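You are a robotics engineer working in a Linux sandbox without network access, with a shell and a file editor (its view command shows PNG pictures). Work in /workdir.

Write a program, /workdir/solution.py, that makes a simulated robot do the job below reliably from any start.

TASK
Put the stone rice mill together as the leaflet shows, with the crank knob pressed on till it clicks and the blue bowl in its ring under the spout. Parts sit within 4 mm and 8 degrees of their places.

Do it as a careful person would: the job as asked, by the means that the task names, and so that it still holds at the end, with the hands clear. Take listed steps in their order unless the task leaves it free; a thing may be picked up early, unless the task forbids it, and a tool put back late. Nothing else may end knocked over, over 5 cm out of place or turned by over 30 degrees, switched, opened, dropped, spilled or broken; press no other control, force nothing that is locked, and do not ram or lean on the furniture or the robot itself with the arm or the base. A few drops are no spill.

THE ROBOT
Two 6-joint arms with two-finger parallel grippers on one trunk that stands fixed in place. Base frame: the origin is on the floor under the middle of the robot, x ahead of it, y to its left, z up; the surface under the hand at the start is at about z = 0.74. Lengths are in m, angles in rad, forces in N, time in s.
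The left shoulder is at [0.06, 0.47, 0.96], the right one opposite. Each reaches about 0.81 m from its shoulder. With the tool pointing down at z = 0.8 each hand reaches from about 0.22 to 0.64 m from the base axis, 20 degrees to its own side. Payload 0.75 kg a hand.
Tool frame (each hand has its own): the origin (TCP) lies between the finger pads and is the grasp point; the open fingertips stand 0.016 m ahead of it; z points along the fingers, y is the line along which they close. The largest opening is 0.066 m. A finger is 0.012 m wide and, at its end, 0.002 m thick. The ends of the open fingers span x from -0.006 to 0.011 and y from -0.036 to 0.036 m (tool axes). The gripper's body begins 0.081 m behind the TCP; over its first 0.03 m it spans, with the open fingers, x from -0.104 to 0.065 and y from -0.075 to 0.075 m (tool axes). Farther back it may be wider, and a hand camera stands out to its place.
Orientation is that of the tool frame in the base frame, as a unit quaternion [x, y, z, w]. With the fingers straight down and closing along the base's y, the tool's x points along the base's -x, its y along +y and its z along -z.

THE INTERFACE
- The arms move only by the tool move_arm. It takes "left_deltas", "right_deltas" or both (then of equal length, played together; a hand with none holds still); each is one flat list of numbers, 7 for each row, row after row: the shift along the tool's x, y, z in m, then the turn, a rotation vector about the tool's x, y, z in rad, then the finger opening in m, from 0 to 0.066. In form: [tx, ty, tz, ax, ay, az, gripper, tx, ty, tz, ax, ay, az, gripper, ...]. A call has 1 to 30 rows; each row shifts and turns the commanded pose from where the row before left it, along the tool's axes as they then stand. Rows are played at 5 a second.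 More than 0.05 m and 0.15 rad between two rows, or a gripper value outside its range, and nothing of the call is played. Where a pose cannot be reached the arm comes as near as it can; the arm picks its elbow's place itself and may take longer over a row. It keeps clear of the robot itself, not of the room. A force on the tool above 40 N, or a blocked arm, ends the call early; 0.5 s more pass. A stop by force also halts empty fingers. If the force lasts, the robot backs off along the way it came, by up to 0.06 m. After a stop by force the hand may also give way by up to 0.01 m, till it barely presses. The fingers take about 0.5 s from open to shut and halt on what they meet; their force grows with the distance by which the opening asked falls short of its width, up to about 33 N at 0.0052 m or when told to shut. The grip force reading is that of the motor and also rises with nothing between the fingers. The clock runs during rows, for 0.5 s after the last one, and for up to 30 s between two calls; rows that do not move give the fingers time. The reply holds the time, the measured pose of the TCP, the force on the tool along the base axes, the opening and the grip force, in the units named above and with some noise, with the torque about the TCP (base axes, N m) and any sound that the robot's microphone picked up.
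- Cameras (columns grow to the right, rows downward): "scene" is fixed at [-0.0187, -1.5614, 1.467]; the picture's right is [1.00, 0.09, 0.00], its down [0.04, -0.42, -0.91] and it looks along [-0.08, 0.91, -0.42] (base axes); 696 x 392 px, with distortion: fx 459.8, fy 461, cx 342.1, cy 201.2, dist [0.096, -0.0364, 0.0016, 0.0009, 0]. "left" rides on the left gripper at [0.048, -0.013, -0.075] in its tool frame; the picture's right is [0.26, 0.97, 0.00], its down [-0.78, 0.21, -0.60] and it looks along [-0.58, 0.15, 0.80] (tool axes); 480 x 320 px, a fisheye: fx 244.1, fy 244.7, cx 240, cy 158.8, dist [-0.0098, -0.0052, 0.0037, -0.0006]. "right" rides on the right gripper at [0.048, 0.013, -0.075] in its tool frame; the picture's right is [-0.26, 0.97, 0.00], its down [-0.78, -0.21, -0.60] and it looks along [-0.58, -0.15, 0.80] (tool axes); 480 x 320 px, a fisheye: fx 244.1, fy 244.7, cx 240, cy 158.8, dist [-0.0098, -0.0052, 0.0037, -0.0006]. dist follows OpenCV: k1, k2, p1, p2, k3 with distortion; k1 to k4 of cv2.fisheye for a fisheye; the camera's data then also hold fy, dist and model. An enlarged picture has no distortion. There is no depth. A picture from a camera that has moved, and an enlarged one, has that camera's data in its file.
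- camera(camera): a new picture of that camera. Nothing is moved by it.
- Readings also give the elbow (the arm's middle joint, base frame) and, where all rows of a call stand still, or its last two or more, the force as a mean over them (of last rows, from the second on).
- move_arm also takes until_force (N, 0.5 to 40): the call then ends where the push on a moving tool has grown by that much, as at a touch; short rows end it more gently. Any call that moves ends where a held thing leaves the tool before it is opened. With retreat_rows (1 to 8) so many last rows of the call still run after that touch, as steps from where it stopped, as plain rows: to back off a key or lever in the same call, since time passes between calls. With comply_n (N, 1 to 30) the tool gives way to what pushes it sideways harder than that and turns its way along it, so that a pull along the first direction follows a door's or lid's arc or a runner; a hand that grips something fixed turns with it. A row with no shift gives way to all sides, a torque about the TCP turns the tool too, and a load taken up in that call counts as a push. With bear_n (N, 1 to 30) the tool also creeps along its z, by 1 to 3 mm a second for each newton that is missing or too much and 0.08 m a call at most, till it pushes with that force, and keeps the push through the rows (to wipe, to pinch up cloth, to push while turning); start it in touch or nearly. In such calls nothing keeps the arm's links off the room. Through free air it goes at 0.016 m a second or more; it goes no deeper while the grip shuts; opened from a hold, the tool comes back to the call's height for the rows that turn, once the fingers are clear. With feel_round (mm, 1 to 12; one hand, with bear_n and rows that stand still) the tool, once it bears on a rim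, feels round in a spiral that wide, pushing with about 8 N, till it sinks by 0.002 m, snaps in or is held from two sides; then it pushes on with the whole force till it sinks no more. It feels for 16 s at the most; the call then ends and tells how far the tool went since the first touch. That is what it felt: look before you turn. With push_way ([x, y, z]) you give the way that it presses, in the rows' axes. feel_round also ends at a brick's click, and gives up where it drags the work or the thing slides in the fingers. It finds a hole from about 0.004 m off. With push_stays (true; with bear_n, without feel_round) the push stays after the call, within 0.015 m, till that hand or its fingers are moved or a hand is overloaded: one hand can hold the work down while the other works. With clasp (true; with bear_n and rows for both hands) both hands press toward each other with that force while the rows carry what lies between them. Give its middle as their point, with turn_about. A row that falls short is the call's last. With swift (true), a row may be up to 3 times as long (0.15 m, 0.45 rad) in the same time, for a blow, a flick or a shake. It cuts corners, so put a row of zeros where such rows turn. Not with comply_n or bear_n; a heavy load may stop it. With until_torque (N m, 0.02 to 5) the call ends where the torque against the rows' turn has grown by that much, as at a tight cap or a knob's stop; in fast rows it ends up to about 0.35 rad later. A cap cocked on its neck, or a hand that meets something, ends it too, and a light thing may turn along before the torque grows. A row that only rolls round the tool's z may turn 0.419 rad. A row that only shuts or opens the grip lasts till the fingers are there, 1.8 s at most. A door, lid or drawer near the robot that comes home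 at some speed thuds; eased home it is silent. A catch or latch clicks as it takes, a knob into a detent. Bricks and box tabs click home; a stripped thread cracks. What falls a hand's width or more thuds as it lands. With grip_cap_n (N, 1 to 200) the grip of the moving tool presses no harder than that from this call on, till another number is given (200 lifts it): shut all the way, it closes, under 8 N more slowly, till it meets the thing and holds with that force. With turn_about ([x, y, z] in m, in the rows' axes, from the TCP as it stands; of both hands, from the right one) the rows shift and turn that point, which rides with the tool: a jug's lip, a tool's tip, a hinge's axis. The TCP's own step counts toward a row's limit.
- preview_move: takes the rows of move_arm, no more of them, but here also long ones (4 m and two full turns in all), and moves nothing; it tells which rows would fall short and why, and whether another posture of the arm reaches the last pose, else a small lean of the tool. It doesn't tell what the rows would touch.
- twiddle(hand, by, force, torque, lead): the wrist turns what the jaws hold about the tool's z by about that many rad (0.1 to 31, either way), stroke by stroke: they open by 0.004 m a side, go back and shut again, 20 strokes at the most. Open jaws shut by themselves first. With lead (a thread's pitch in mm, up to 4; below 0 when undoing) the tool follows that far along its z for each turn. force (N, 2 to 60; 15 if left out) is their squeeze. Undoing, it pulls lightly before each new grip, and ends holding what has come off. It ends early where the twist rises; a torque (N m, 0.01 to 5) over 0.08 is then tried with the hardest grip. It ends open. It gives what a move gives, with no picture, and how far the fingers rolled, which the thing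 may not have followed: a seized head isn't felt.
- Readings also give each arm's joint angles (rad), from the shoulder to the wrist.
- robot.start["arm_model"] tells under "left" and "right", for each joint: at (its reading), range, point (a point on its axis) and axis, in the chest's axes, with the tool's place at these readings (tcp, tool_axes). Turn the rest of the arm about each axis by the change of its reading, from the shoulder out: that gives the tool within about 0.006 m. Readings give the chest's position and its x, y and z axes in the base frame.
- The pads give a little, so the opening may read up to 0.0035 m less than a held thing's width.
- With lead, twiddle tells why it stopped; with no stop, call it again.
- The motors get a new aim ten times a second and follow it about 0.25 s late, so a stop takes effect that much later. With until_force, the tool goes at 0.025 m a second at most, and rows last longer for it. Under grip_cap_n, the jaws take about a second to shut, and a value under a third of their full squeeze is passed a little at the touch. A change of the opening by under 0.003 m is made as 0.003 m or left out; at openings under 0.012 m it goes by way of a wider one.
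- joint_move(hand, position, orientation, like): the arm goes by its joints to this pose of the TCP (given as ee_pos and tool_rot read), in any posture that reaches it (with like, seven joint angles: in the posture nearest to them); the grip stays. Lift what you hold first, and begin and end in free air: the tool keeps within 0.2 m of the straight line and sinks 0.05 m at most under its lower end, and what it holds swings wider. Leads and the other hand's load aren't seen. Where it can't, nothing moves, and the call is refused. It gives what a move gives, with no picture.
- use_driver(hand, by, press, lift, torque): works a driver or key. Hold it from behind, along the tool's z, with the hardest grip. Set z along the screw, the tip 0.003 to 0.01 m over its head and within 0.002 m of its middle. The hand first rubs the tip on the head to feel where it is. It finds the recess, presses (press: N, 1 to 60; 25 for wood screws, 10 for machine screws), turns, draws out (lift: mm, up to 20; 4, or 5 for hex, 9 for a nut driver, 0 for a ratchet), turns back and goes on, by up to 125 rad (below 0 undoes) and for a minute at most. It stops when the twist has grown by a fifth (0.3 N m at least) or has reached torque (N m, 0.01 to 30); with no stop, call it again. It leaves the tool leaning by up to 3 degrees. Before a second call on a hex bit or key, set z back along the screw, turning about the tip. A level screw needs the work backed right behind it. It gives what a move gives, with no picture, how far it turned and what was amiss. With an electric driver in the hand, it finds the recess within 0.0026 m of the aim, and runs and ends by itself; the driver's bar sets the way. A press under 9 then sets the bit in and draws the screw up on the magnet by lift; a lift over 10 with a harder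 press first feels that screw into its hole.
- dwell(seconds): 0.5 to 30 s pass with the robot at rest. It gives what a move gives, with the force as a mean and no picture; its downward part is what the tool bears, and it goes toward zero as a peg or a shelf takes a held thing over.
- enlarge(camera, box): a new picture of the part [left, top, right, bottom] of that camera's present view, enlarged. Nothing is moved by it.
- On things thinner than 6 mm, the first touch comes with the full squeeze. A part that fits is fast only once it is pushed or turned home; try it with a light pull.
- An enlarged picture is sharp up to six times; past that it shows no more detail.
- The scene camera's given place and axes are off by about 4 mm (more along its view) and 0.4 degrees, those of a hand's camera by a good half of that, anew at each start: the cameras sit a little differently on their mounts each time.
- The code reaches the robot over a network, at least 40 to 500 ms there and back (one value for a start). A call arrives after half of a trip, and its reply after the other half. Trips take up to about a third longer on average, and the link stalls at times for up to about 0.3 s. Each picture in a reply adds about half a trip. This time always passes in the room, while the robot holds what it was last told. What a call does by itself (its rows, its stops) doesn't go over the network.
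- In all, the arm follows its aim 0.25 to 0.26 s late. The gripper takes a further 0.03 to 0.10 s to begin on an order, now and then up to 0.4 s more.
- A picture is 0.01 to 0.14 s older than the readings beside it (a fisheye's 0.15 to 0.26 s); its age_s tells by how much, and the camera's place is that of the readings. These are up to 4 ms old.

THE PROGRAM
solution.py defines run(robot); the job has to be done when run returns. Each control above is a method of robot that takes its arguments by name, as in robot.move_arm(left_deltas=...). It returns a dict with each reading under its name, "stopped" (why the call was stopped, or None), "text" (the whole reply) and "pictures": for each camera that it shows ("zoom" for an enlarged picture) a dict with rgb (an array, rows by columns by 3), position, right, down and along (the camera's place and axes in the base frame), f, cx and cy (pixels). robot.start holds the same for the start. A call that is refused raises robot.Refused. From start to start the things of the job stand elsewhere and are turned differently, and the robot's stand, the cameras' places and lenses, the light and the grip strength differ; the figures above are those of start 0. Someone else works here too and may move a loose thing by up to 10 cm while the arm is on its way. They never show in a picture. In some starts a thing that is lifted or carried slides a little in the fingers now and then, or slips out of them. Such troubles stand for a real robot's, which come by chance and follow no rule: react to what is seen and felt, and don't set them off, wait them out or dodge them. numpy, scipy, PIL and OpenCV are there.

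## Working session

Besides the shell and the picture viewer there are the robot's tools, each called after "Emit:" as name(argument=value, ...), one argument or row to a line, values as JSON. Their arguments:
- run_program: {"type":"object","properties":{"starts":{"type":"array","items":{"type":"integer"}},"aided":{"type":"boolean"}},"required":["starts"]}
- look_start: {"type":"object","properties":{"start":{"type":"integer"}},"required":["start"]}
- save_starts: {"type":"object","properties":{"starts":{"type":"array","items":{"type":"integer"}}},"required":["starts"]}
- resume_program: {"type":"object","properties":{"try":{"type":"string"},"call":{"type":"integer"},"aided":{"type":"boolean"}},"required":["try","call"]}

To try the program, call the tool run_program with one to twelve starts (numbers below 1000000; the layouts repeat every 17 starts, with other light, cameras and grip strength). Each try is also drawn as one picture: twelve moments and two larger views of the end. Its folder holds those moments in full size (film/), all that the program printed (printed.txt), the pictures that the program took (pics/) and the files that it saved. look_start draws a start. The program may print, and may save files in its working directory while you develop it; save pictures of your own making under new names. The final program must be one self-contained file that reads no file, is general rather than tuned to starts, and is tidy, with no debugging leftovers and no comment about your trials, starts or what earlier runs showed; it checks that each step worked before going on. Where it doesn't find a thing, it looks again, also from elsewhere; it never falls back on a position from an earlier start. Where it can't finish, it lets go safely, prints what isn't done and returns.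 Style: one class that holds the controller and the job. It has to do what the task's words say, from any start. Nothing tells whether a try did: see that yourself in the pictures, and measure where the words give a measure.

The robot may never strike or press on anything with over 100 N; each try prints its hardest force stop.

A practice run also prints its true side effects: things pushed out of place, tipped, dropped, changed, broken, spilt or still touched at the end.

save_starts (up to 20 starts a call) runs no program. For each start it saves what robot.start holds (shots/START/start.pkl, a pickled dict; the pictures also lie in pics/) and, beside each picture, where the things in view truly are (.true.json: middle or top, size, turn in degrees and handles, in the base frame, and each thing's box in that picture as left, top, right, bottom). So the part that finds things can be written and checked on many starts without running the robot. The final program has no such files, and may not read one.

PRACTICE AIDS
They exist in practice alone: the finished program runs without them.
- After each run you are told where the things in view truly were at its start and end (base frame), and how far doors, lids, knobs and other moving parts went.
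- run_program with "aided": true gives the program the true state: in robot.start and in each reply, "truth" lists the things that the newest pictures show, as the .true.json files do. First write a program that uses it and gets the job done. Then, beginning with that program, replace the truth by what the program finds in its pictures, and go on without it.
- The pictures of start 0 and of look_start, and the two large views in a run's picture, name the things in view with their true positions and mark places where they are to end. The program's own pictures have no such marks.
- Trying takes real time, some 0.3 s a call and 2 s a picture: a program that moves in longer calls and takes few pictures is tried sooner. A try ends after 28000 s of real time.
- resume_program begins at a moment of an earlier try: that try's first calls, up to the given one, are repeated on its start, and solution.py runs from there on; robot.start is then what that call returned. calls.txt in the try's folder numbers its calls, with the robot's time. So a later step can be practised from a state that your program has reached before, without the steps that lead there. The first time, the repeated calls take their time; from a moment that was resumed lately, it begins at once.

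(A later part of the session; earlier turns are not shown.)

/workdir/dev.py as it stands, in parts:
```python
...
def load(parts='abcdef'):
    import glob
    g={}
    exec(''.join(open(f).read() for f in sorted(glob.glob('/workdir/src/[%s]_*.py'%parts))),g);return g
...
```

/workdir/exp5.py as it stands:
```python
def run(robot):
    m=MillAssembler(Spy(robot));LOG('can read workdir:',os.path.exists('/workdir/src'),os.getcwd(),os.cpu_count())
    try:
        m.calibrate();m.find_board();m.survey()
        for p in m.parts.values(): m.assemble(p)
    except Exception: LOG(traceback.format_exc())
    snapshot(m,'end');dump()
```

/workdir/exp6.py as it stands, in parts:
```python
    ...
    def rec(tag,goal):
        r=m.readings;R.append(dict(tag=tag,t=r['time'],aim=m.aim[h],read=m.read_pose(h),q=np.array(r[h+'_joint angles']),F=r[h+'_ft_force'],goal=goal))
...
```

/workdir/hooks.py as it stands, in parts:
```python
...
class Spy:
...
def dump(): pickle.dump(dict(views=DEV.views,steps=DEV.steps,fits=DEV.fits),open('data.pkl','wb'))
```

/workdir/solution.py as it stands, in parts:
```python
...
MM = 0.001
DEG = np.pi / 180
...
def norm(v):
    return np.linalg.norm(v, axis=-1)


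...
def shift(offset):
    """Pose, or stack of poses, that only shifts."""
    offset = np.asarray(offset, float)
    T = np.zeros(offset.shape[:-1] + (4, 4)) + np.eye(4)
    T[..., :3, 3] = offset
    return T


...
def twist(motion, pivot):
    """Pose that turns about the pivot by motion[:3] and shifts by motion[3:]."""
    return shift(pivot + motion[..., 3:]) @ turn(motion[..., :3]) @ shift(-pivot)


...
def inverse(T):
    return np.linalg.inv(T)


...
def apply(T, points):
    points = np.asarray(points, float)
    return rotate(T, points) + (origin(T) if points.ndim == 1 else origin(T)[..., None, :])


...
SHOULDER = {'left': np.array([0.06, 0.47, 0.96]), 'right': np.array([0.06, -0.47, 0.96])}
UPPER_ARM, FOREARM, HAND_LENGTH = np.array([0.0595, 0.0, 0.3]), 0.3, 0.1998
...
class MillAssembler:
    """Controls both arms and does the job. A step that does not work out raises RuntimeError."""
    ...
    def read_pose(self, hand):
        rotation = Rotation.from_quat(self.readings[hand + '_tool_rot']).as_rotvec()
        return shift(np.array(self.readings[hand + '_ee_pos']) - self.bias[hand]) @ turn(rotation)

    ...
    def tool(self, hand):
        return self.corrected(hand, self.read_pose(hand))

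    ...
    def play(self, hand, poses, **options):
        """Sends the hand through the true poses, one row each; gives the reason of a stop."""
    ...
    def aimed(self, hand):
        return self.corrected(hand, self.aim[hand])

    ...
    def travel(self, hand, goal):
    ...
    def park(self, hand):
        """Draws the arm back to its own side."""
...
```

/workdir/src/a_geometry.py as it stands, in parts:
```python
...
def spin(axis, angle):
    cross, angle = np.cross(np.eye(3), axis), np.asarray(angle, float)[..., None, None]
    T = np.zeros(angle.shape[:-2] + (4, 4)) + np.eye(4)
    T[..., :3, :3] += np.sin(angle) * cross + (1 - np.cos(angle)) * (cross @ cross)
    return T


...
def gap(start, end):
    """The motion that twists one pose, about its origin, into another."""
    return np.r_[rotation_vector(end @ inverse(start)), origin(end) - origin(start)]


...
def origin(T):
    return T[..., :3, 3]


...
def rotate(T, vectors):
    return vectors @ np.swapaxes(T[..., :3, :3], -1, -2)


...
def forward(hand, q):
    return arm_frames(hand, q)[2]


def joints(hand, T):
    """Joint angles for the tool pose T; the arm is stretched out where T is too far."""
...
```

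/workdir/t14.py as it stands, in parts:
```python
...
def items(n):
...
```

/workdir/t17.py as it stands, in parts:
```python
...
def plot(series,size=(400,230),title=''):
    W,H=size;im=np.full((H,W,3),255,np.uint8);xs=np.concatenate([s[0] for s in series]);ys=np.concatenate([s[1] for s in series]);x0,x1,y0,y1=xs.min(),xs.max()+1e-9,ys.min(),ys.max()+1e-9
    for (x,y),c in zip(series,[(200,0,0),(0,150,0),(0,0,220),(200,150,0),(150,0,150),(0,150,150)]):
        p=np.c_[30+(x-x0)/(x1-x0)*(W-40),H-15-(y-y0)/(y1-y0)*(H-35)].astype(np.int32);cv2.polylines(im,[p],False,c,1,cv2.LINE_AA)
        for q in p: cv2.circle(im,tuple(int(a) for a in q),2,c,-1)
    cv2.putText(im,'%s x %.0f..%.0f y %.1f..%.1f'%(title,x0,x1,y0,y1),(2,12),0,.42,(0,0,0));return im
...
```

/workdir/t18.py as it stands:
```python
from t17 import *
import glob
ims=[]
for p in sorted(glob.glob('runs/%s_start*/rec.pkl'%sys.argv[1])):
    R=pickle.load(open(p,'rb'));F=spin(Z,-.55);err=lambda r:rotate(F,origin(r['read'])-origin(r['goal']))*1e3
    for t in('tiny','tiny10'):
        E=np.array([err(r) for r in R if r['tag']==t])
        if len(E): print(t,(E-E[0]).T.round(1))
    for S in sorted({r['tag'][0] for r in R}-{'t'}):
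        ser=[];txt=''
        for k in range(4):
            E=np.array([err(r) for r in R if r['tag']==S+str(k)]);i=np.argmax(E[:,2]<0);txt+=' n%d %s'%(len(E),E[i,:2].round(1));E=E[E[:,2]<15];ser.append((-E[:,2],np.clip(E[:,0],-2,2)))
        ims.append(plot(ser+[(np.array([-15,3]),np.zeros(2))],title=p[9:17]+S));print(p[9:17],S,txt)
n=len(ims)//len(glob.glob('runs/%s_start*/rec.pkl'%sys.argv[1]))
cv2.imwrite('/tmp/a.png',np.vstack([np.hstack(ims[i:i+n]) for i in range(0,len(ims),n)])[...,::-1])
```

```bash
cd /workdir; python3 t18.py 012
```

```text
tiny [[ 0.  -0.1 -0.3 -0.2 -0.3 -0.3 -0.3 -0.4 -0.2 -0.3 -0.3 -0.5]
 [ 0.   0.2  0.2  0.1  0.2  0.2  0.2  0.3  0.4  0.4  0.4  0.4]
 [ 0.  -0.3 -0.6 -1.  -1.3 -1.6 -1.9 -2.1 -2.2 -2.5 -2.7 -2.8]]
tiny10 [[ 0.  -0.2 -0.2 -0.3 -0.1 -0.1]
 [ 0.   0.   0.  -0.1 -0.   0.1]
 [ 0.  -0.7 -1.  -1.2 -1.2 -1.3]]
start0/r a  n4 [0.6 1.1] n6 [-0.3  0.1] n13 [ 0.2 -0.1] n14 [-0.1 -1.3]
start0/r b  n27 [-0.4 -1.8] n10 [ 0.1 -0.3] n4 [0.9 0.1] n4 [ 0.4 -2.5]
start0/r c  n31 [-0.9  0.4] n5 [-0.5 -0.2] n3 [ 1.1 -0.9] n29 [-0.1  0.5]
start0/r d  n5 [ 0.5 -0.1] n11 [-0.4 -0.8] n4 [ 1.8 -1.1] n3 [0.7 0.1]
tiny [[ 0.  -0.1 -0.1  0.   0.   0.  -0.1 -0.1 -0.1 -0.1 -0.1 -0.1]
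 [ 0.  -0.   0.1  0.2  0.2  0.2  0.3  0.3  0.3  0.3  0.3  0.3]
 [ 0.  -0.3 -0.5 -0.6 -0.7 -0.9 -1.1 -1.3 -1.5 -1.6 -1.7 -1.8]]
tiny10 [[ 0.   0.  -0.1 -0.1  0.   0.1]
 [ 0.  -0.1 -0.1  0.2  0.2  0.2]
 [ 0.  -0.5 -0.9 -1.  -1.1 -1.1]]
start12/ a  n7 [-0.2  0.6] n8 [-0.4 -0.2] n10 [0.2 0.2] n9 [-1.2  1.1]
start12/ b  n9 [-0.1  0.1] n9 [-0.6 -0.3] n6 [-0.6  0.5] n10 [-0.8 -0.1]
start12/ c  n13 [-0.2 -0.2] n8 [-0.6 -0.3] n3 [ 0.7 -1.2] n12 [0.2 0.4]
start12/ d  n8 [0.4 1.1] n7 [0.  0.7] n3 [ 1.4 -1.1] n4 [-0.6  0.6]
tiny [[ 0.  -0.1 -0.3 -0.3 -0.4 -0.5 -0.5 -0.6 -0.7 -0.7 -0.7 -0.6]
 [ 0.   0.1  0.1  0.1  0.1  0.2  0.2  0.1  0.2  0.2  0.2  0.3]
 [ 0.  -0.3 -0.8 -1.1 -1.4 -1.7 -1.9 -2.  -2.2 -2.3 -2.5 -2.6]]
tiny10 [[ 0.  -0.2 -0.1 -0.   0.   0. ]
 [ 0.   0.1  0.2  0.1  0.2  0.2]
 [ 0.  -1.2 -1.  -1.1 -1.3 -1.6]]
start3/r a  n4 [-0.4  1.6] n6 [-1.1  0.3] n12 [-0.6 -0.6] n14 [0.4 1.3]
start3/r b  n10 [-0.3 -1.1] n4 [-0.6 -0.3] n4 [-0.5  0.6] n7 [0.2 0.2]
start3/r c  n20 [-0.  -1.5] n26 [-0.6  0. ] n3 [ 0.7 -2.3] n11 [-0.1  0.4]
start3/r d  n7 [-0.9 -1.4] n6 [0.3 0.4] n3 [ 1.4 -1.2] n6 [ 0.3 -0.1]
```

View /tmp/a.png

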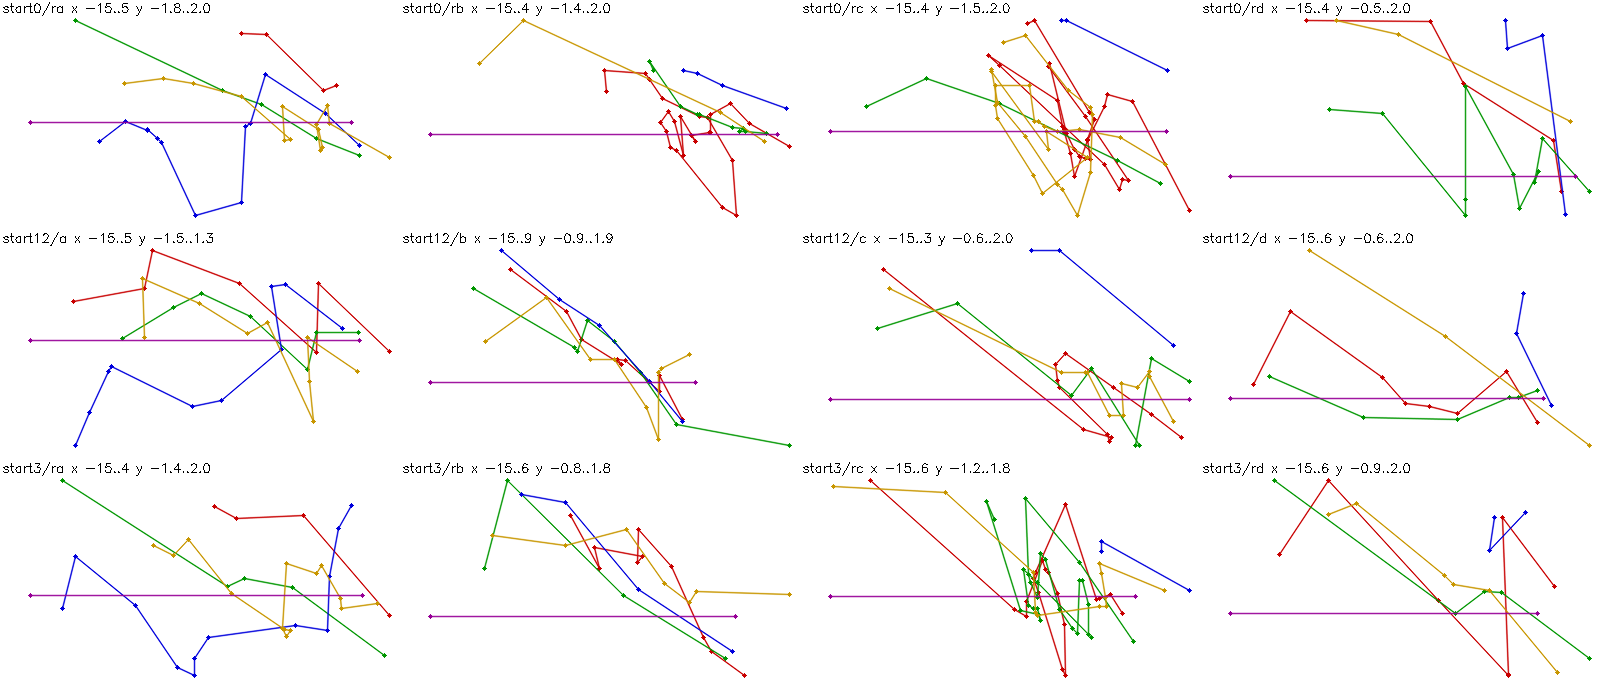

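```bash
cd /workdir; cat > t19.py <<'E'
from t17 import *
R=pickle.load(open('runs/011_start12/rec.pkl','rb'));h='right';f=lambda v:' '.join('%4.0f'%x for x in v)
def jac(q):
    T=forward(h,q);return np.array([gap(T,forward(h,q+1e-6*e))/1e-6 for e in np.eye(6)]).T
for tag in sys.argv[1:]:
  J=[r for r in R if r['tag']==tag];a0=joints(h,J[0]['aim'])*1e3
  for r in J:
    a=joints(h,r['aim'])*1e3;q=r['q'][[0,1,3,4,5,6]]*1e3
    print(tag,f(a-a0),'|',f(q-a0),'|',f(rotate(spin(Z,-.75),np.array(r['F']))),'|',(rotate(spin(Z,-.75),origin(r['read'])-origin(J[0]['aim']))*1e3).round(1))
E
python3 t19.py J4 J3
```

```text
J4    0    0    0    0    0    0 |    0   26  -11   -5   12    3 |    9   -1    4 | [ -0.6  -0.7 -13.1]
J4    0    0   -0   -0    4    0 |    0   26   -8   -5   10    3 |   10    0    5 | [ -0.7  -0.9 -14.6]
J4    0    0   -0   -0    8    0 |    0   26   -8   -5   12    3 |   -3   -1   -0 | [ -1.1  -0.9 -14.9]
J4    0    0   -0   -0   12    0 |    0   26   -1   -5   12    3 |   14   -1    4 | [ -2.5  -0.7 -17.5]
J4    0    0   -0   -0   16    0 |    0   26   -6   -5   26    3 |  -12    1   -4 | [ -4.1  -0.8 -16.6]
J4    0    0   -0   -0   20    0 |    0   26   -6   -5   26    3 |    2   -0    1 | [ -4.1  -0.8 -16.6]
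J4    0   -0   -0   -0   16    0 |    0   26   -6   -5   26    3 |    2    0    2 | [ -4.1  -0.8 -16.6]
J4    0   -0   -0   -0   12    0 |    0   26  -11   -5   30    3 |  -20    0   -4 | [ -3.7  -0.7 -14.3]
J4    0   -0   -0   -0    8    0 |    0   26   -6   -5   14    3 |   11   -0    4 | [ -1.5  -0.7 -15.1]
J4    0   -0    0   -0    4    0 |    0   26   -6   -5   14    3 |    5    0    2 | [ -1.5  -0.7 -15.2]
J4   -0   -0    0    0    0   -0 |    0   26   -6   -5   14    3 |   -9   -1   -2 | [ -1.5  -0.7 -15.2]
J4   -0   -0    0    0   -4   -0 |    0   26   -4   -5   -0    3 |   11    0    5 | [  0.5  -0.6 -15. ]
J4   -0   -0    0    0   -8   -0 |    0   26   -6   -5    2    3 |  -18   -0   -5 | [  0.3  -0.5 -14.1]
J4   -0   -0    0    0  -12   -0 |    0   26  -11   -5    3    3 |  -19   -0   -4 | [  0.9  -0.5 -12.7]
J4   -0   -0    0    0  -16   -0 |    0   26   -3   -5  -16    3 |   12   -1    5 | [  2.9  -0.4 -14.5]
J4   -0   -0    0    0  -20   -0 |    0   26   -3   -5  -16    3 |  -15    1   -5 | [  2.7  -0.4 -14.7]
J4   -0   -0    0    0  -24   -0 |    0   26  -10   -5  -12    3 |  -19    1   -5 | [  3.4  -0.5 -12.3]
J4   -0   -0    0    0  -28   -0 |    0   26  -18   -3   -7    3 |   -4   -0    0 | [ 4.3 -0.3 -9.4]
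J4   -0   -0    0    0  -24   -0 |    0   26   -3   -2  -19    3 |   12   -0    4 | [  3.6   0.2 -14.1]
J4   -0   -0    0    0  -20   -0 |    0   26   -3   -2  -19    3 |   12   -1    4 | [  3.4   0.1 -14.6]
J4   -0   -0    0    0  -16   -0 |    0   26   -8   -2   -7    3 |   -9    1   -3 | [  2.4   0.  -13.3]
J4   -0   -0    0    0  -12   -0 |    0   26   -8   -2   -7    3 |   -1   -0   -0 | [  2.5  -0.  -13.3]
J4   -0   -0    0    0   -8   -0 |    0   26   -8   -2   -5    3 |   -6    1   -1 | [  1.8  -0.1 -13.9]
J4   -0   -0    0    0   -4   -0 |    0   26   -8   -2    2    3 |   -9    2   -3 | [  0.5   0.  -14.7]
J3    0    0    0    0    0    0 |    0   26  -18   -2   14    3 |  -15    0   -3 | [ 0.3 -0.2 -9.7]
J3   -0    0   -0    4    0   -0 |    0   26  -18   -2   14    3 |  -14    1   -2 | [ 0.4 -0.1 -9.7]
J3   -0    0   -0    8    0   -0 |    0   26  -17   -2   14    3 |    6   -1    4 | [  0.1  -0.  -10.7]
J3   -0    0   -0   12    0   -0 |    0   26  -15    8   11    3 |    8    1    5 | [  0.2   1.8 -11.1]
J3   -0    0   -0   16    0   -0 |    0   26  -13    8   11    3 |   10    0    4 | [ -0.1   1.8 -11.8]
J3   -0    0   -0   20    0   -0 |    0   26  -11   19   11    3 |    1    1    2 | [ -0.1   3.8 -12.3]
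J3   -0    0   -0   16    0   -0 |    0   26  -11   13   11    3 |   -7   -0   -0 | [ -0.2   2.9 -12.3]
J3   -0    0   -0   12    0   -0 |    0   26  -11   13   11    3 |    2    1    2 | [ -0.2   2.7 -12.4]
J3   -0    0   -0    8    0   -0 |    0   26  -11    8   11    3 |   -6    0   -0 | [ -0.    1.9 -12.4]
J3   -0    0   -0    4    0   -0 |    0   26  -11    8   11    3 |   -7    0    0 | [ -0.    1.9 -12.5]
J3    0    0   -0   -0    0    0 |    0   26  -11    6   11    3 |   10   -0    4 | [  0.    1.2 -12.6]
J3    0    0   -0   -4    0    0 |    0   26  -11    3   11    3 |   -5   -1   -0 | [ -0.1   1.  -12.7]
J3    0    0   -0   -8    0    0 |    0   26   -6   -9    6    3 |   13   -1    4 | [ -0.6  -1.4 -14.4]
J3    0    0   -0  -12    0    0 |    0   26   -4   -9    4    3 |   13    1    4 | [ -0.4  -1.5 -14.6]
J3    0    0   -0  -16    0    0 |    0   26   -4  -13    7    3 |   -7    0   -2 | [ -0.6  -2.3 -14.9]
J3    0    0   -0  -20    0    0 |    0   26   -6  -13    7    3 |   -9    0   -3 | [ -0.6  -2.4 -14.8]
J3    0    0   -0  -24    0    0 |    0   26   -6  -25    7    3 |    1   -0   -0 | [ -0.8  -4.4 -14.8]
J3    0    0   -0  -28    0    0 |    0   26   -6  -25    7    3 |   -6   -0   -2 | [ -0.8  -4.4 -14.8]
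J3    0    0   -0  -24    0    0 |    0   26   -6  -25    7    3 |    2   -0    1 | [ -0.8  -4.4 -14.7]
J3    0    0   -0  -20    0    0 |    0   26   -6  -21    9    3 |  -15   -0   -4 | [ -1.   -3.9 -14.8]
J3    0    0   -0  -16    0    0 |    0   26   -6  -21    9    3 |  -12    1   -4 | [ -0.9  -3.8 -14.7]
J3    0    0   -0  -12    0    0 |    0   26   -6  -20    9    3 |   -1   -1    0 | [ -0.9  -3.5 -14.8]
J3    0    0   -0   -8    0    0 |    0   27   -6  -20    9    3 |   -1    1   -0 | [ -0.9  -3.5 -14.8]
J3    0    0   -0   -4    0   -0 |    0   27  -11   -9   16    3 |  -19    1   -6 | [ -1.3  -1.4 -13.6]
```

```bash
cd /workdir; cat > exp6.py <<'E'
def run(robot):
    m=MillAssembler(Spy(robot));m.park('left');m.park('right');h='right';R=[]
    def rec(tag):
        r=m.readings;R.append(dict(tag=tag,t=r['time'],aim=m.aim[h],read=m.read_pose(h),q=np.array(r[h+'_joint angles']),F=r[h+'_ft_force'],M=r[h+'_moment']))
    def pose(r,z,tilt): return shift(SHOULDER[h]*[1,1,0]+[0,0,z])@spin(Z,.75)@shift([r,0,0])@spin(Y,np.pi-tilt*DEG)
    F=spin(Z,.75)
    for name,goal in(('far',pose(.625,.97,28)),('near',pose(.55,.95,28))):
        m.travel(h,goal)
        for i in range(3): m.play(h,[shift(-3*MM*Z)@m.aimed(h)])
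        m.readings.update(m.robot.dwell(seconds=20))
        for tag,d,rows,n in(('t',[0,.2,0],1,40),('r',[-.2,0,0],1,40),('z',[0,0,-.2],1,40),('T',[0,.1,0],10,20),('Z',[0,0,-.2],10,20)):
            for i in range(n):
                a=m.aimed(h);m.play(h,[shift(rotate(F,np.array(d)*MM*(k+1)))@a for k in range(rows)]);rec(name+tag)
    pickle.dump(R,open('rec.pkl','wb'))
E
cat src/*.py hooks.py exp6.py > solution.py
cat > t19.py <<'E'
from t17 import *
R=pickle.load(open('runs/013_start12/rec.pkl','rb'));F=spin(Z,-.75);ims=[]
for name in('far','near'):
  for kind in 'pF':
    for tag in 'trzTZ':
        J=[r for r in R if r['tag']==name+tag];n=np.arange(len(J))
        E=np.array([rotate(F,origin(r['read'])-origin(r['aim']))*1e3 if kind=='p' else rotate(F,np.array(r['F'])) for r in J]);E-=E[0]
        ims.append(plot([(n,E[:,j]) for j in range(3)],(330,230),name+tag+kind))
cv2.imwrite('/tmp/a.png',np.vstack([np.hstack(ims[i:i+5]) for i in range(0,20,5)])[...,::-1])
E
```

```text
(no output)
```

Emit:
run_program(
  starts=[12],
)

```text
start 12: the program ran to its end; ended at 493 s after 334 calls; force stops 0; side effects: none; picture: runs/013_start12/film.png
truly, at the start (base frame, m): mill base middle [0.544, -0.107, 0.808], turned -90.0 degrees; pivot peg middle [0.521, -0.371, 0.775], turned 101.0 degrees; bronze bush middle [0.394, -0.113, 0.761], turned 50.0 degrees; top stone middle [0.579, 0.213, 0.782], turned -34.0 degrees; crank pin middle [0.327, -0.363, 0.797], turned 124.0 degrees; crank grip middle [0.424, 0.116, 0.779], turned 86.0 degrees; rice hopper middle [0.677, -0.343, 0.785], turned 106.0 degrees; small blue bowl middle [0.353, -0.25, 0.773], turned 126.0 degrees; crank knob middle [0.437, 0.241, 0.762], turned 150.0 degrees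; mill board middle [0.504, -0.079, 0.753], turned -90.0 degrees
truly, at the end (base frame, m): mill base middle [0.544, -0.107, 0.808], turned -90.0 degrees; pivot peg middle [0.521, -0.371, 0.775], turned 101.0 degrees; bronze bush middle [0.394, -0.113, 0.761], turned 50.0 degrees; top stone middle [0.579, 0.213, 0.782], turned -34.0 degrees; crank pin middle [0.327, -0.363, 0.797], turned 124.0 degrees; crank grip middle [0.424, 0.116, 0.779], turned 86.0 degrees; rice hopper middle [0.677, -0.343, 0.785], turned 106.0 degrees; small blue bowl middle [0.353, -0.25, 0.773], turned 126.0 degrees; crank knob middle [0.437, 0.241, 0.762], turned 150.0 degrees; mill board middle [0.504, -0.079, 0.753], turned -90.0 degrees
```

```bash
cd /workdir; python3 t19.py
```

```text
(no output)
```

View /tmp/a.png

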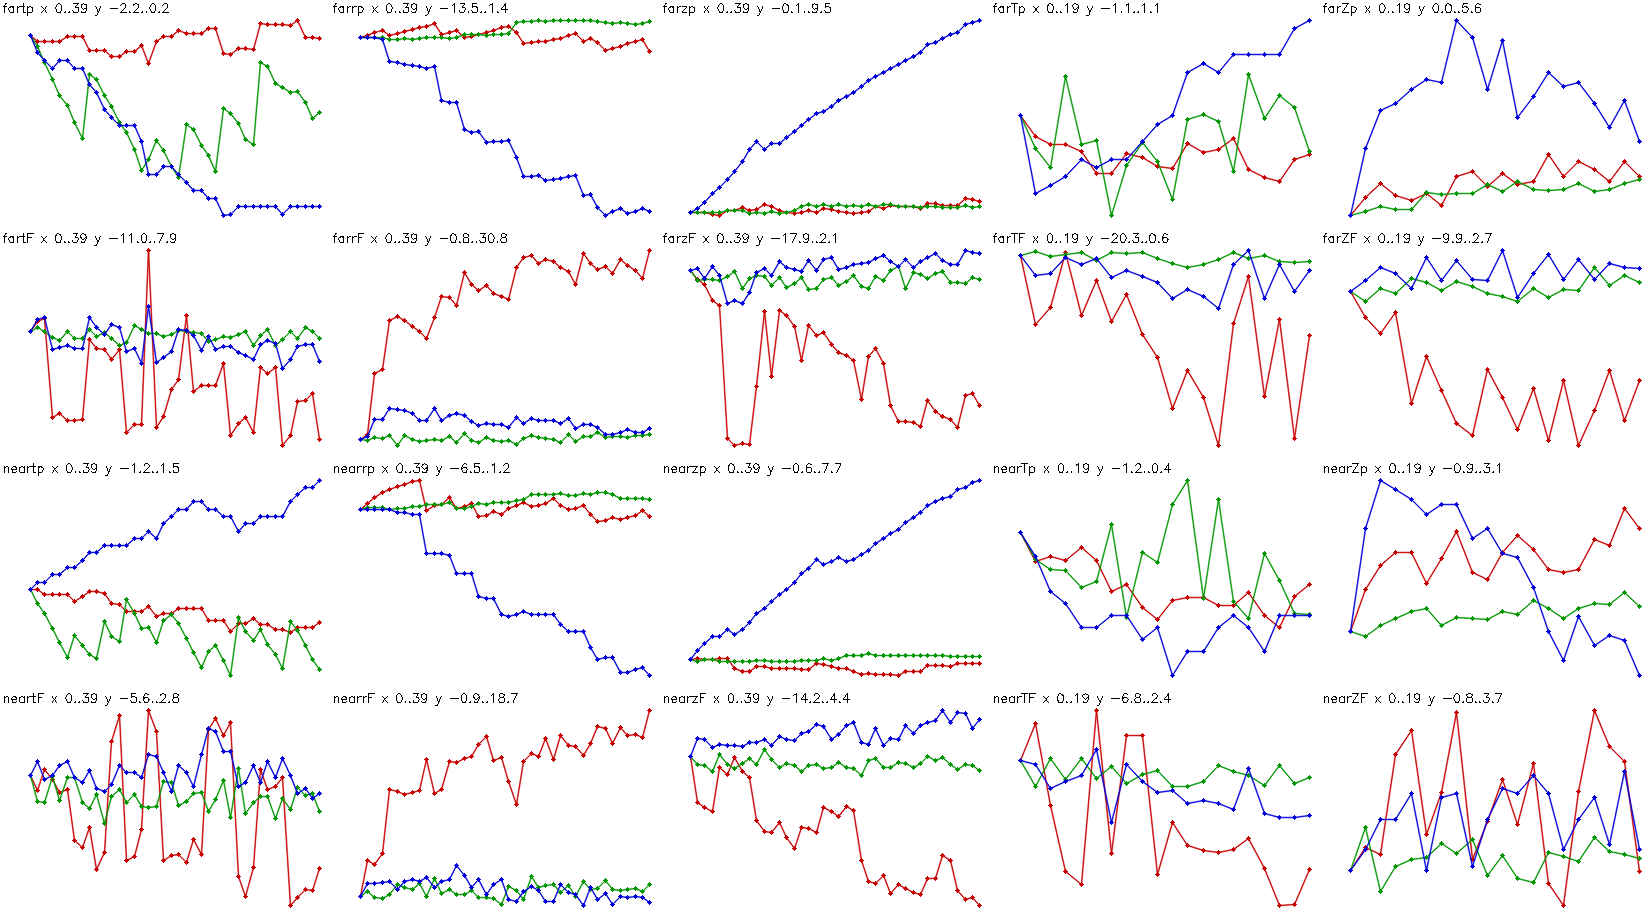

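```bash
cd /workdir; cat > exp6.py <<'E'
def run(robot):
    m=MillAssembler(Spy(robot));m.park('left');m.park('right');h='right';R=[];rng=np.random.default_rng(1);F=spin(Z,.55)
    def rec(tag,goal,tip):
        r=m.readings;R.append(dict(tag=tag,t=r['time'],aim=m.aim[h]@tip,read=m.read_pose(h)@tip,goal=goal@tip))
    def pose(r,z,tilt): return shift(SHOULDER[h]*[1,1,0]+[0,0,z])@spin(Z,.55)@shift([r,0,0])@spin(Y,np.pi-tilt*DEG)
    for rep,(r,z,tilt) in enumerate([(.615,.95,28),(.54,.93,5),(.66,.97,42),(.59,.96,20)]):
      for S in 'abcde':
        goal=pose(r,z,tilt);tip=inverse(goal)@shift(origin(goal)-.04*Z)
        m.travel(h,shift([0,0,.045]+rng.normal(0,.002,3))@goal);aim=m.aimed(h);holds=0;tag=S+str(rep)
        e=gap(m.tool(h)@tip,goal@tip);aim=shift(e[3:]*[1,1,0]-.01*Z)@aim;m.play(h,[aim])
        for i in range(45):
            T=m.tool(h);e=gap(T@tip,goal@tip);left=-e[5];p=origin(T@tip);w=apply(T,-HAND_LENGTH*Z)
            if left<-2*MM: break
            step=np.clip((left-6*MM)/2,(1 if S=='e' else 1.5)*MM,8*MM)
            l=rotate(inverse(F),e[3:])*[1,1,0];g=.7
            if S in'cde' and 0<left<3*MM and norm(l)>.35*MM and holds<8: step=0.2*MM;holds+=1
            share=np.array([1,{'a':0,'b':1,'c':0,'d':.5,'e':.5}[S],0])*(left<15*MM)
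            bywrist=rotate(F,g*l*share);rest=rotate(F,g*l*(1-share))
            aim=twist(np.r_[.3*e[:3]*(left>4*MM),rest-step*Z],origin(aim@tip))@aim
            aim=twist(np.r_[np.cross(Z,bywrist)/(p-w)[2],0,0,0],apply(aim,-HAND_LENGTH*Z))@aim
            m.play(h,[aim]);rec(tag,goal,tip)
    pickle.dump(R,open('rec.pkl','wb'))
E
cat src/*.py hooks.py exp6.py > solution.py
cat > t18.py <<'E'
from t17 import *
import glob
F=spin(Z,-.55);err=lambda r:np.r_[rotate(F,origin(r['read'])-origin(r['goal']))*1e3,norm(gap(r['read'],r['goal'])[:2])/DEG];out={};ims=[]
for p in sorted(glob.glob('runs/%s_start*/rec.pkl'%sys.argv[1])):
    R=pickle.load(open(p,'rb'))
    for t in sorted({r['tag'] for r in R}): out.setdefault(t[0],[]).append(np.array([err(r) for r in R if r['tag']==t]))
for S,Es in out.items():
    X_=np.array([E[np.argmax(E[:,2]<0)] for E in Es]);print(S,'n %.0f'%np.mean([len(E) for E in Es]),'rms',np.sqrt((X_**2).mean(0)).round(2),'lat',np.sort(norm(X_[:,:2])).round(1))
for j in(0,1):
    for S,Es in out.items(): ims.append(plot([(np.arange(len(E))[-14:]-len(E),np.clip(E[-14:,j],-2,2)) for E in Es[:6]],(330,300),S+'rt'[j]))
n=len(out);cv2.imwrite('/tmp/a.png',np.vstack([np.hstack(ims[i:i+n]) for i in range(0,len(ims),n)])[...,::-1])
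E
```

```text
(no output)
```

Emit:
run_program(
  starts=[12,3,0],
)

```text
start 12: the program ran to its end; ended at 240 s after 239 calls; force stops 0; side effects: none; picture: runs/014_start12/film.png
truly, at the start (base frame, m): mill base middle [0.544, -0.107, 0.808], turned -90.0 degrees; pivot peg middle [0.521, -0.371, 0.775], turned 101.0 degrees; bronze bush middle [0.394, -0.113, 0.761], turned 50.0 degrees; top stone middle [0.579, 0.213, 0.782], turned -34.0 degrees; crank pin middle [0.327, -0.363, 0.797], turned 124.0 degrees; crank grip middle [0.424, 0.116, 0.779], turned 86.0 degrees; rice hopper middle [0.677, -0.343, 0.785], turned 106.0 degrees; small blue bowl middle [0.353, -0.25, 0.773], turned 126.0 degrees; crank knob middle [0.437, 0.241, 0.762], turned 150.0 degrees; mill board middle [0.504, -0.079, 0.753], turned -90.0 degrees
truly, at the end (base frame, m): mill base middle [0.544, -0.107, 0.808], turned -90.0 degrees; pivot peg middle [0.521, -0.371, 0.775], turned 101.0 degrees; bronze bush middle [0.394, -0.113, 0.761], turned 50.0 degrees; top stone middle [0.579, 0.213, 0.782], turned -34.0 degrees; crank pin middle [0.327, -0.363, 0.797], turned 124.0 degrees; crank grip middle [0.424, 0.116, 0.779], turned 86.0 degrees; rice hopper middle [0.677, -0.343, 0.785], turned 106.0 degrees; small blue bowl middle [0.353, -0.25, 0.773], turned 126.0 degrees; crank knob middle [0.437, 0.241, 0.762], turned 150.0 degrees; mill board middle [0.504, -0.079, 0.753], turned -90.0 degrees; mill leaflet middle [0.852, 0.14, 0.873], turned -92.0 degrees

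start 3: the program ran to its end; ended at 287 s after 268 calls; force stops 0; side effects: none; picture: runs/014_start3/film.png
truly, at the start (base frame, m): mill base middle [0.534, -0.09, 0.808], turned -92.0 degrees; pivot peg middle [0.491, -0.275, 0.775], turned -26.0 degrees; bronze bush middle [0.401, -0.402, 0.761], turned -110.0 degrees; top stone middle [0.499, 0.164, 0.782], turned -11.0 degrees; crank pin middle [0.429, -0.295, 0.797], turned -77.0 degrees; crank grip middle [0.351, 0.154, 0.779], turned 26.0 degrees; rice hopper middle [0.578, -0.344, 0.785], turned -124.0 degrees; small blue bowl middle [0.342, -0.172, 0.773], turned -121.0 degrees; crank knob middle [0.332, 0.227, 0.762], turned -29.0 degrees; mill board middle [0.495, -0.061, 0.753], turned -92.0 degrees
truly, at the end (base frame, m): mill base middle [0.534, -0.09, 0.808], turned -92.0 degrees; pivot peg middle [0.491, -0.275, 0.775], turned -26.0 degrees; bronze bush middle [0.401, -0.402, 0.761], turned -110.0 degrees; top stone middle [0.499, 0.164, 0.782], turned -11.0 degrees; crank pin middle [0.429, -0.295, 0.797], turned -77.0 degrees; crank grip middle [0.351, 0.154, 0.779], turned 26.0 degrees; rice hopper middle [0.578, -0.344, 0.785], turned -124.0 degrees; small blue bowl middle [0.342, -0.172, 0.773], turned -121.0 degrees; crank knob middle [0.332, 0.227, 0.762], turned -29.0 degrees; mill board middle [0.495, -0.061, 0.753], turned -92.0 degrees

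start 0: the program ran to its end; ended at 269 s after 266 calls; force stops 0; side effects: none; picture: runs/014_start0/film.png
truly, at the start (base frame, m): mill base middle [0.482, -0.097, 0.808], turned -89.0 degrees; pivot peg middle [0.476, -0.524, 0.748], turned -7.0 degrees; bronze bush middle [0.401, -0.327, 0.761], turned -45.0 degrees; top stone middle [0.43, 0.173, 0.782], turned 87.0 degrees; crank pin middle [0.274, -0.318, 0.797], turned 160.0 degrees; crank grip middle [0.323, 0.091, 0.779], turned -126.0 degrees; rice hopper middle [0.516, -0.376, 0.785], turned 49.0 degrees; small blue bowl middle [0.304, -0.102, 0.773], turned -178.0 degrees; crank knob middle [0.311, 0.319, 0.762], turned 133.0 degrees; mill board middle [0.441, -0.071, 0.753], turned -89.0 degrees
truly, at the end (base frame, m): mill base middle [0.482, -0.097, 0.808], turned -89.0 degrees; pivot peg middle [0.476, -0.524, 0.748], turned -7.0 degrees; bronze bush middle [0.401, -0.327, 0.761], turned -45.0 degrees; top stone middle [0.43, 0.173, 0.782], turned 87.0 degrees; crank pin middle [0.274, -0.318, 0.797], turned 160.0 degrees; crank grip middle [0.323, 0.091, 0.779], turned -126.0 degrees; rice hopper middle [0.516, -0.376, 0.785], turned 49.0 degrees; small blue bowl middle [0.304, -0.102, 0.773], turned -178.0 degrees; crank knob middle [0.311, 0.319, 0.762], turned 133.0 degrees; mill board middle [0.441, -0.071, 0.753], turned -89.0 degrees; mill leaflet middle [0.793, 0.146, 0.873], turned -82.0 degrees
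```

```bash
cd /workdir; python3 t18.py 014
```

```text
a n 9 rms [0.53 0.51 1.59 0.76] lat [0.5 0.5 0.5 0.6 0.6 0.7 0.7 0.8 0.8 0.8 1.  1.1]
b n 9 rms [0.68 0.54 1.1  0.89] lat [0.2 0.3 0.5 0.6 0.7 0.8 0.8 0.8 0.9 1.  1.1 1.6]
c n 11 rms [0.6  0.52 1.18 0.84] lat [0.2 0.3 0.5 0.5 0.6 0.7 0.9 0.9 0.9 1.  1.  1.3]
d n 9 rms [0.61 0.31 1.12 0.85] lat [0.1 0.2 0.3 0.3 0.4 0.4 0.4 0.6 0.8 0.8 1.2 1.3]
e n 16 rms [0.82 0.56 1.58 0.74] lat [0.1 0.3 0.3 0.6 0.9 1.  1.1 1.1 1.3 1.3 1.3 1.4]
```

View /tmp/a.png

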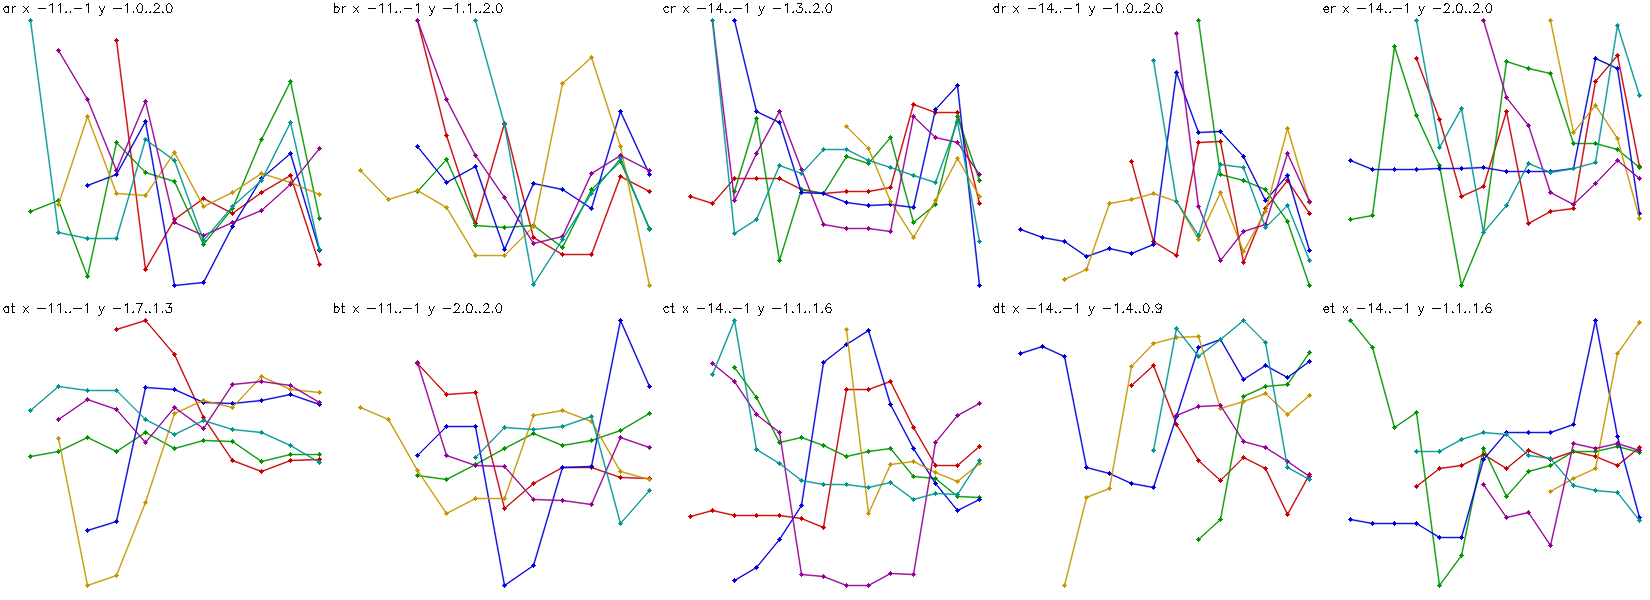

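```bash
cd /workdir && ls && wc -l src/*.py hooks.py exp5.py exp6.py
```

```text
base_ctl.py
boards.pkl
dev.py
exp1.py
exp2.py
exp3.py
exp4.py
exp5.py
exp6.py
fv.py
geo.py
hooks.py
kin0.py
labels.pkl
log.txt
mont.py
pics
runs
shapefit.py
shots
show_truth.py
solution.py
src
start0
steps.py
t1.py
t10.py
t11.py
t12.py
t13.py
t14.py
t15.py
t16.py
t17.py
t18.py
t19.py
t2.py
t3.py
t4.py
t5.py
t6.py
t7.py
t8.py
t9.py
truth_dev.py
vis0.py
  157 src/a_geometry.py
  222 src/b_shapes.py
  142 src/c_vision.py
  165 src/d_finding.py
  188 src/e_planning.py
  482 src/f_job.py
   80 hooks.py
    7 exp5.py
   22 exp6.py
 1465 total
```

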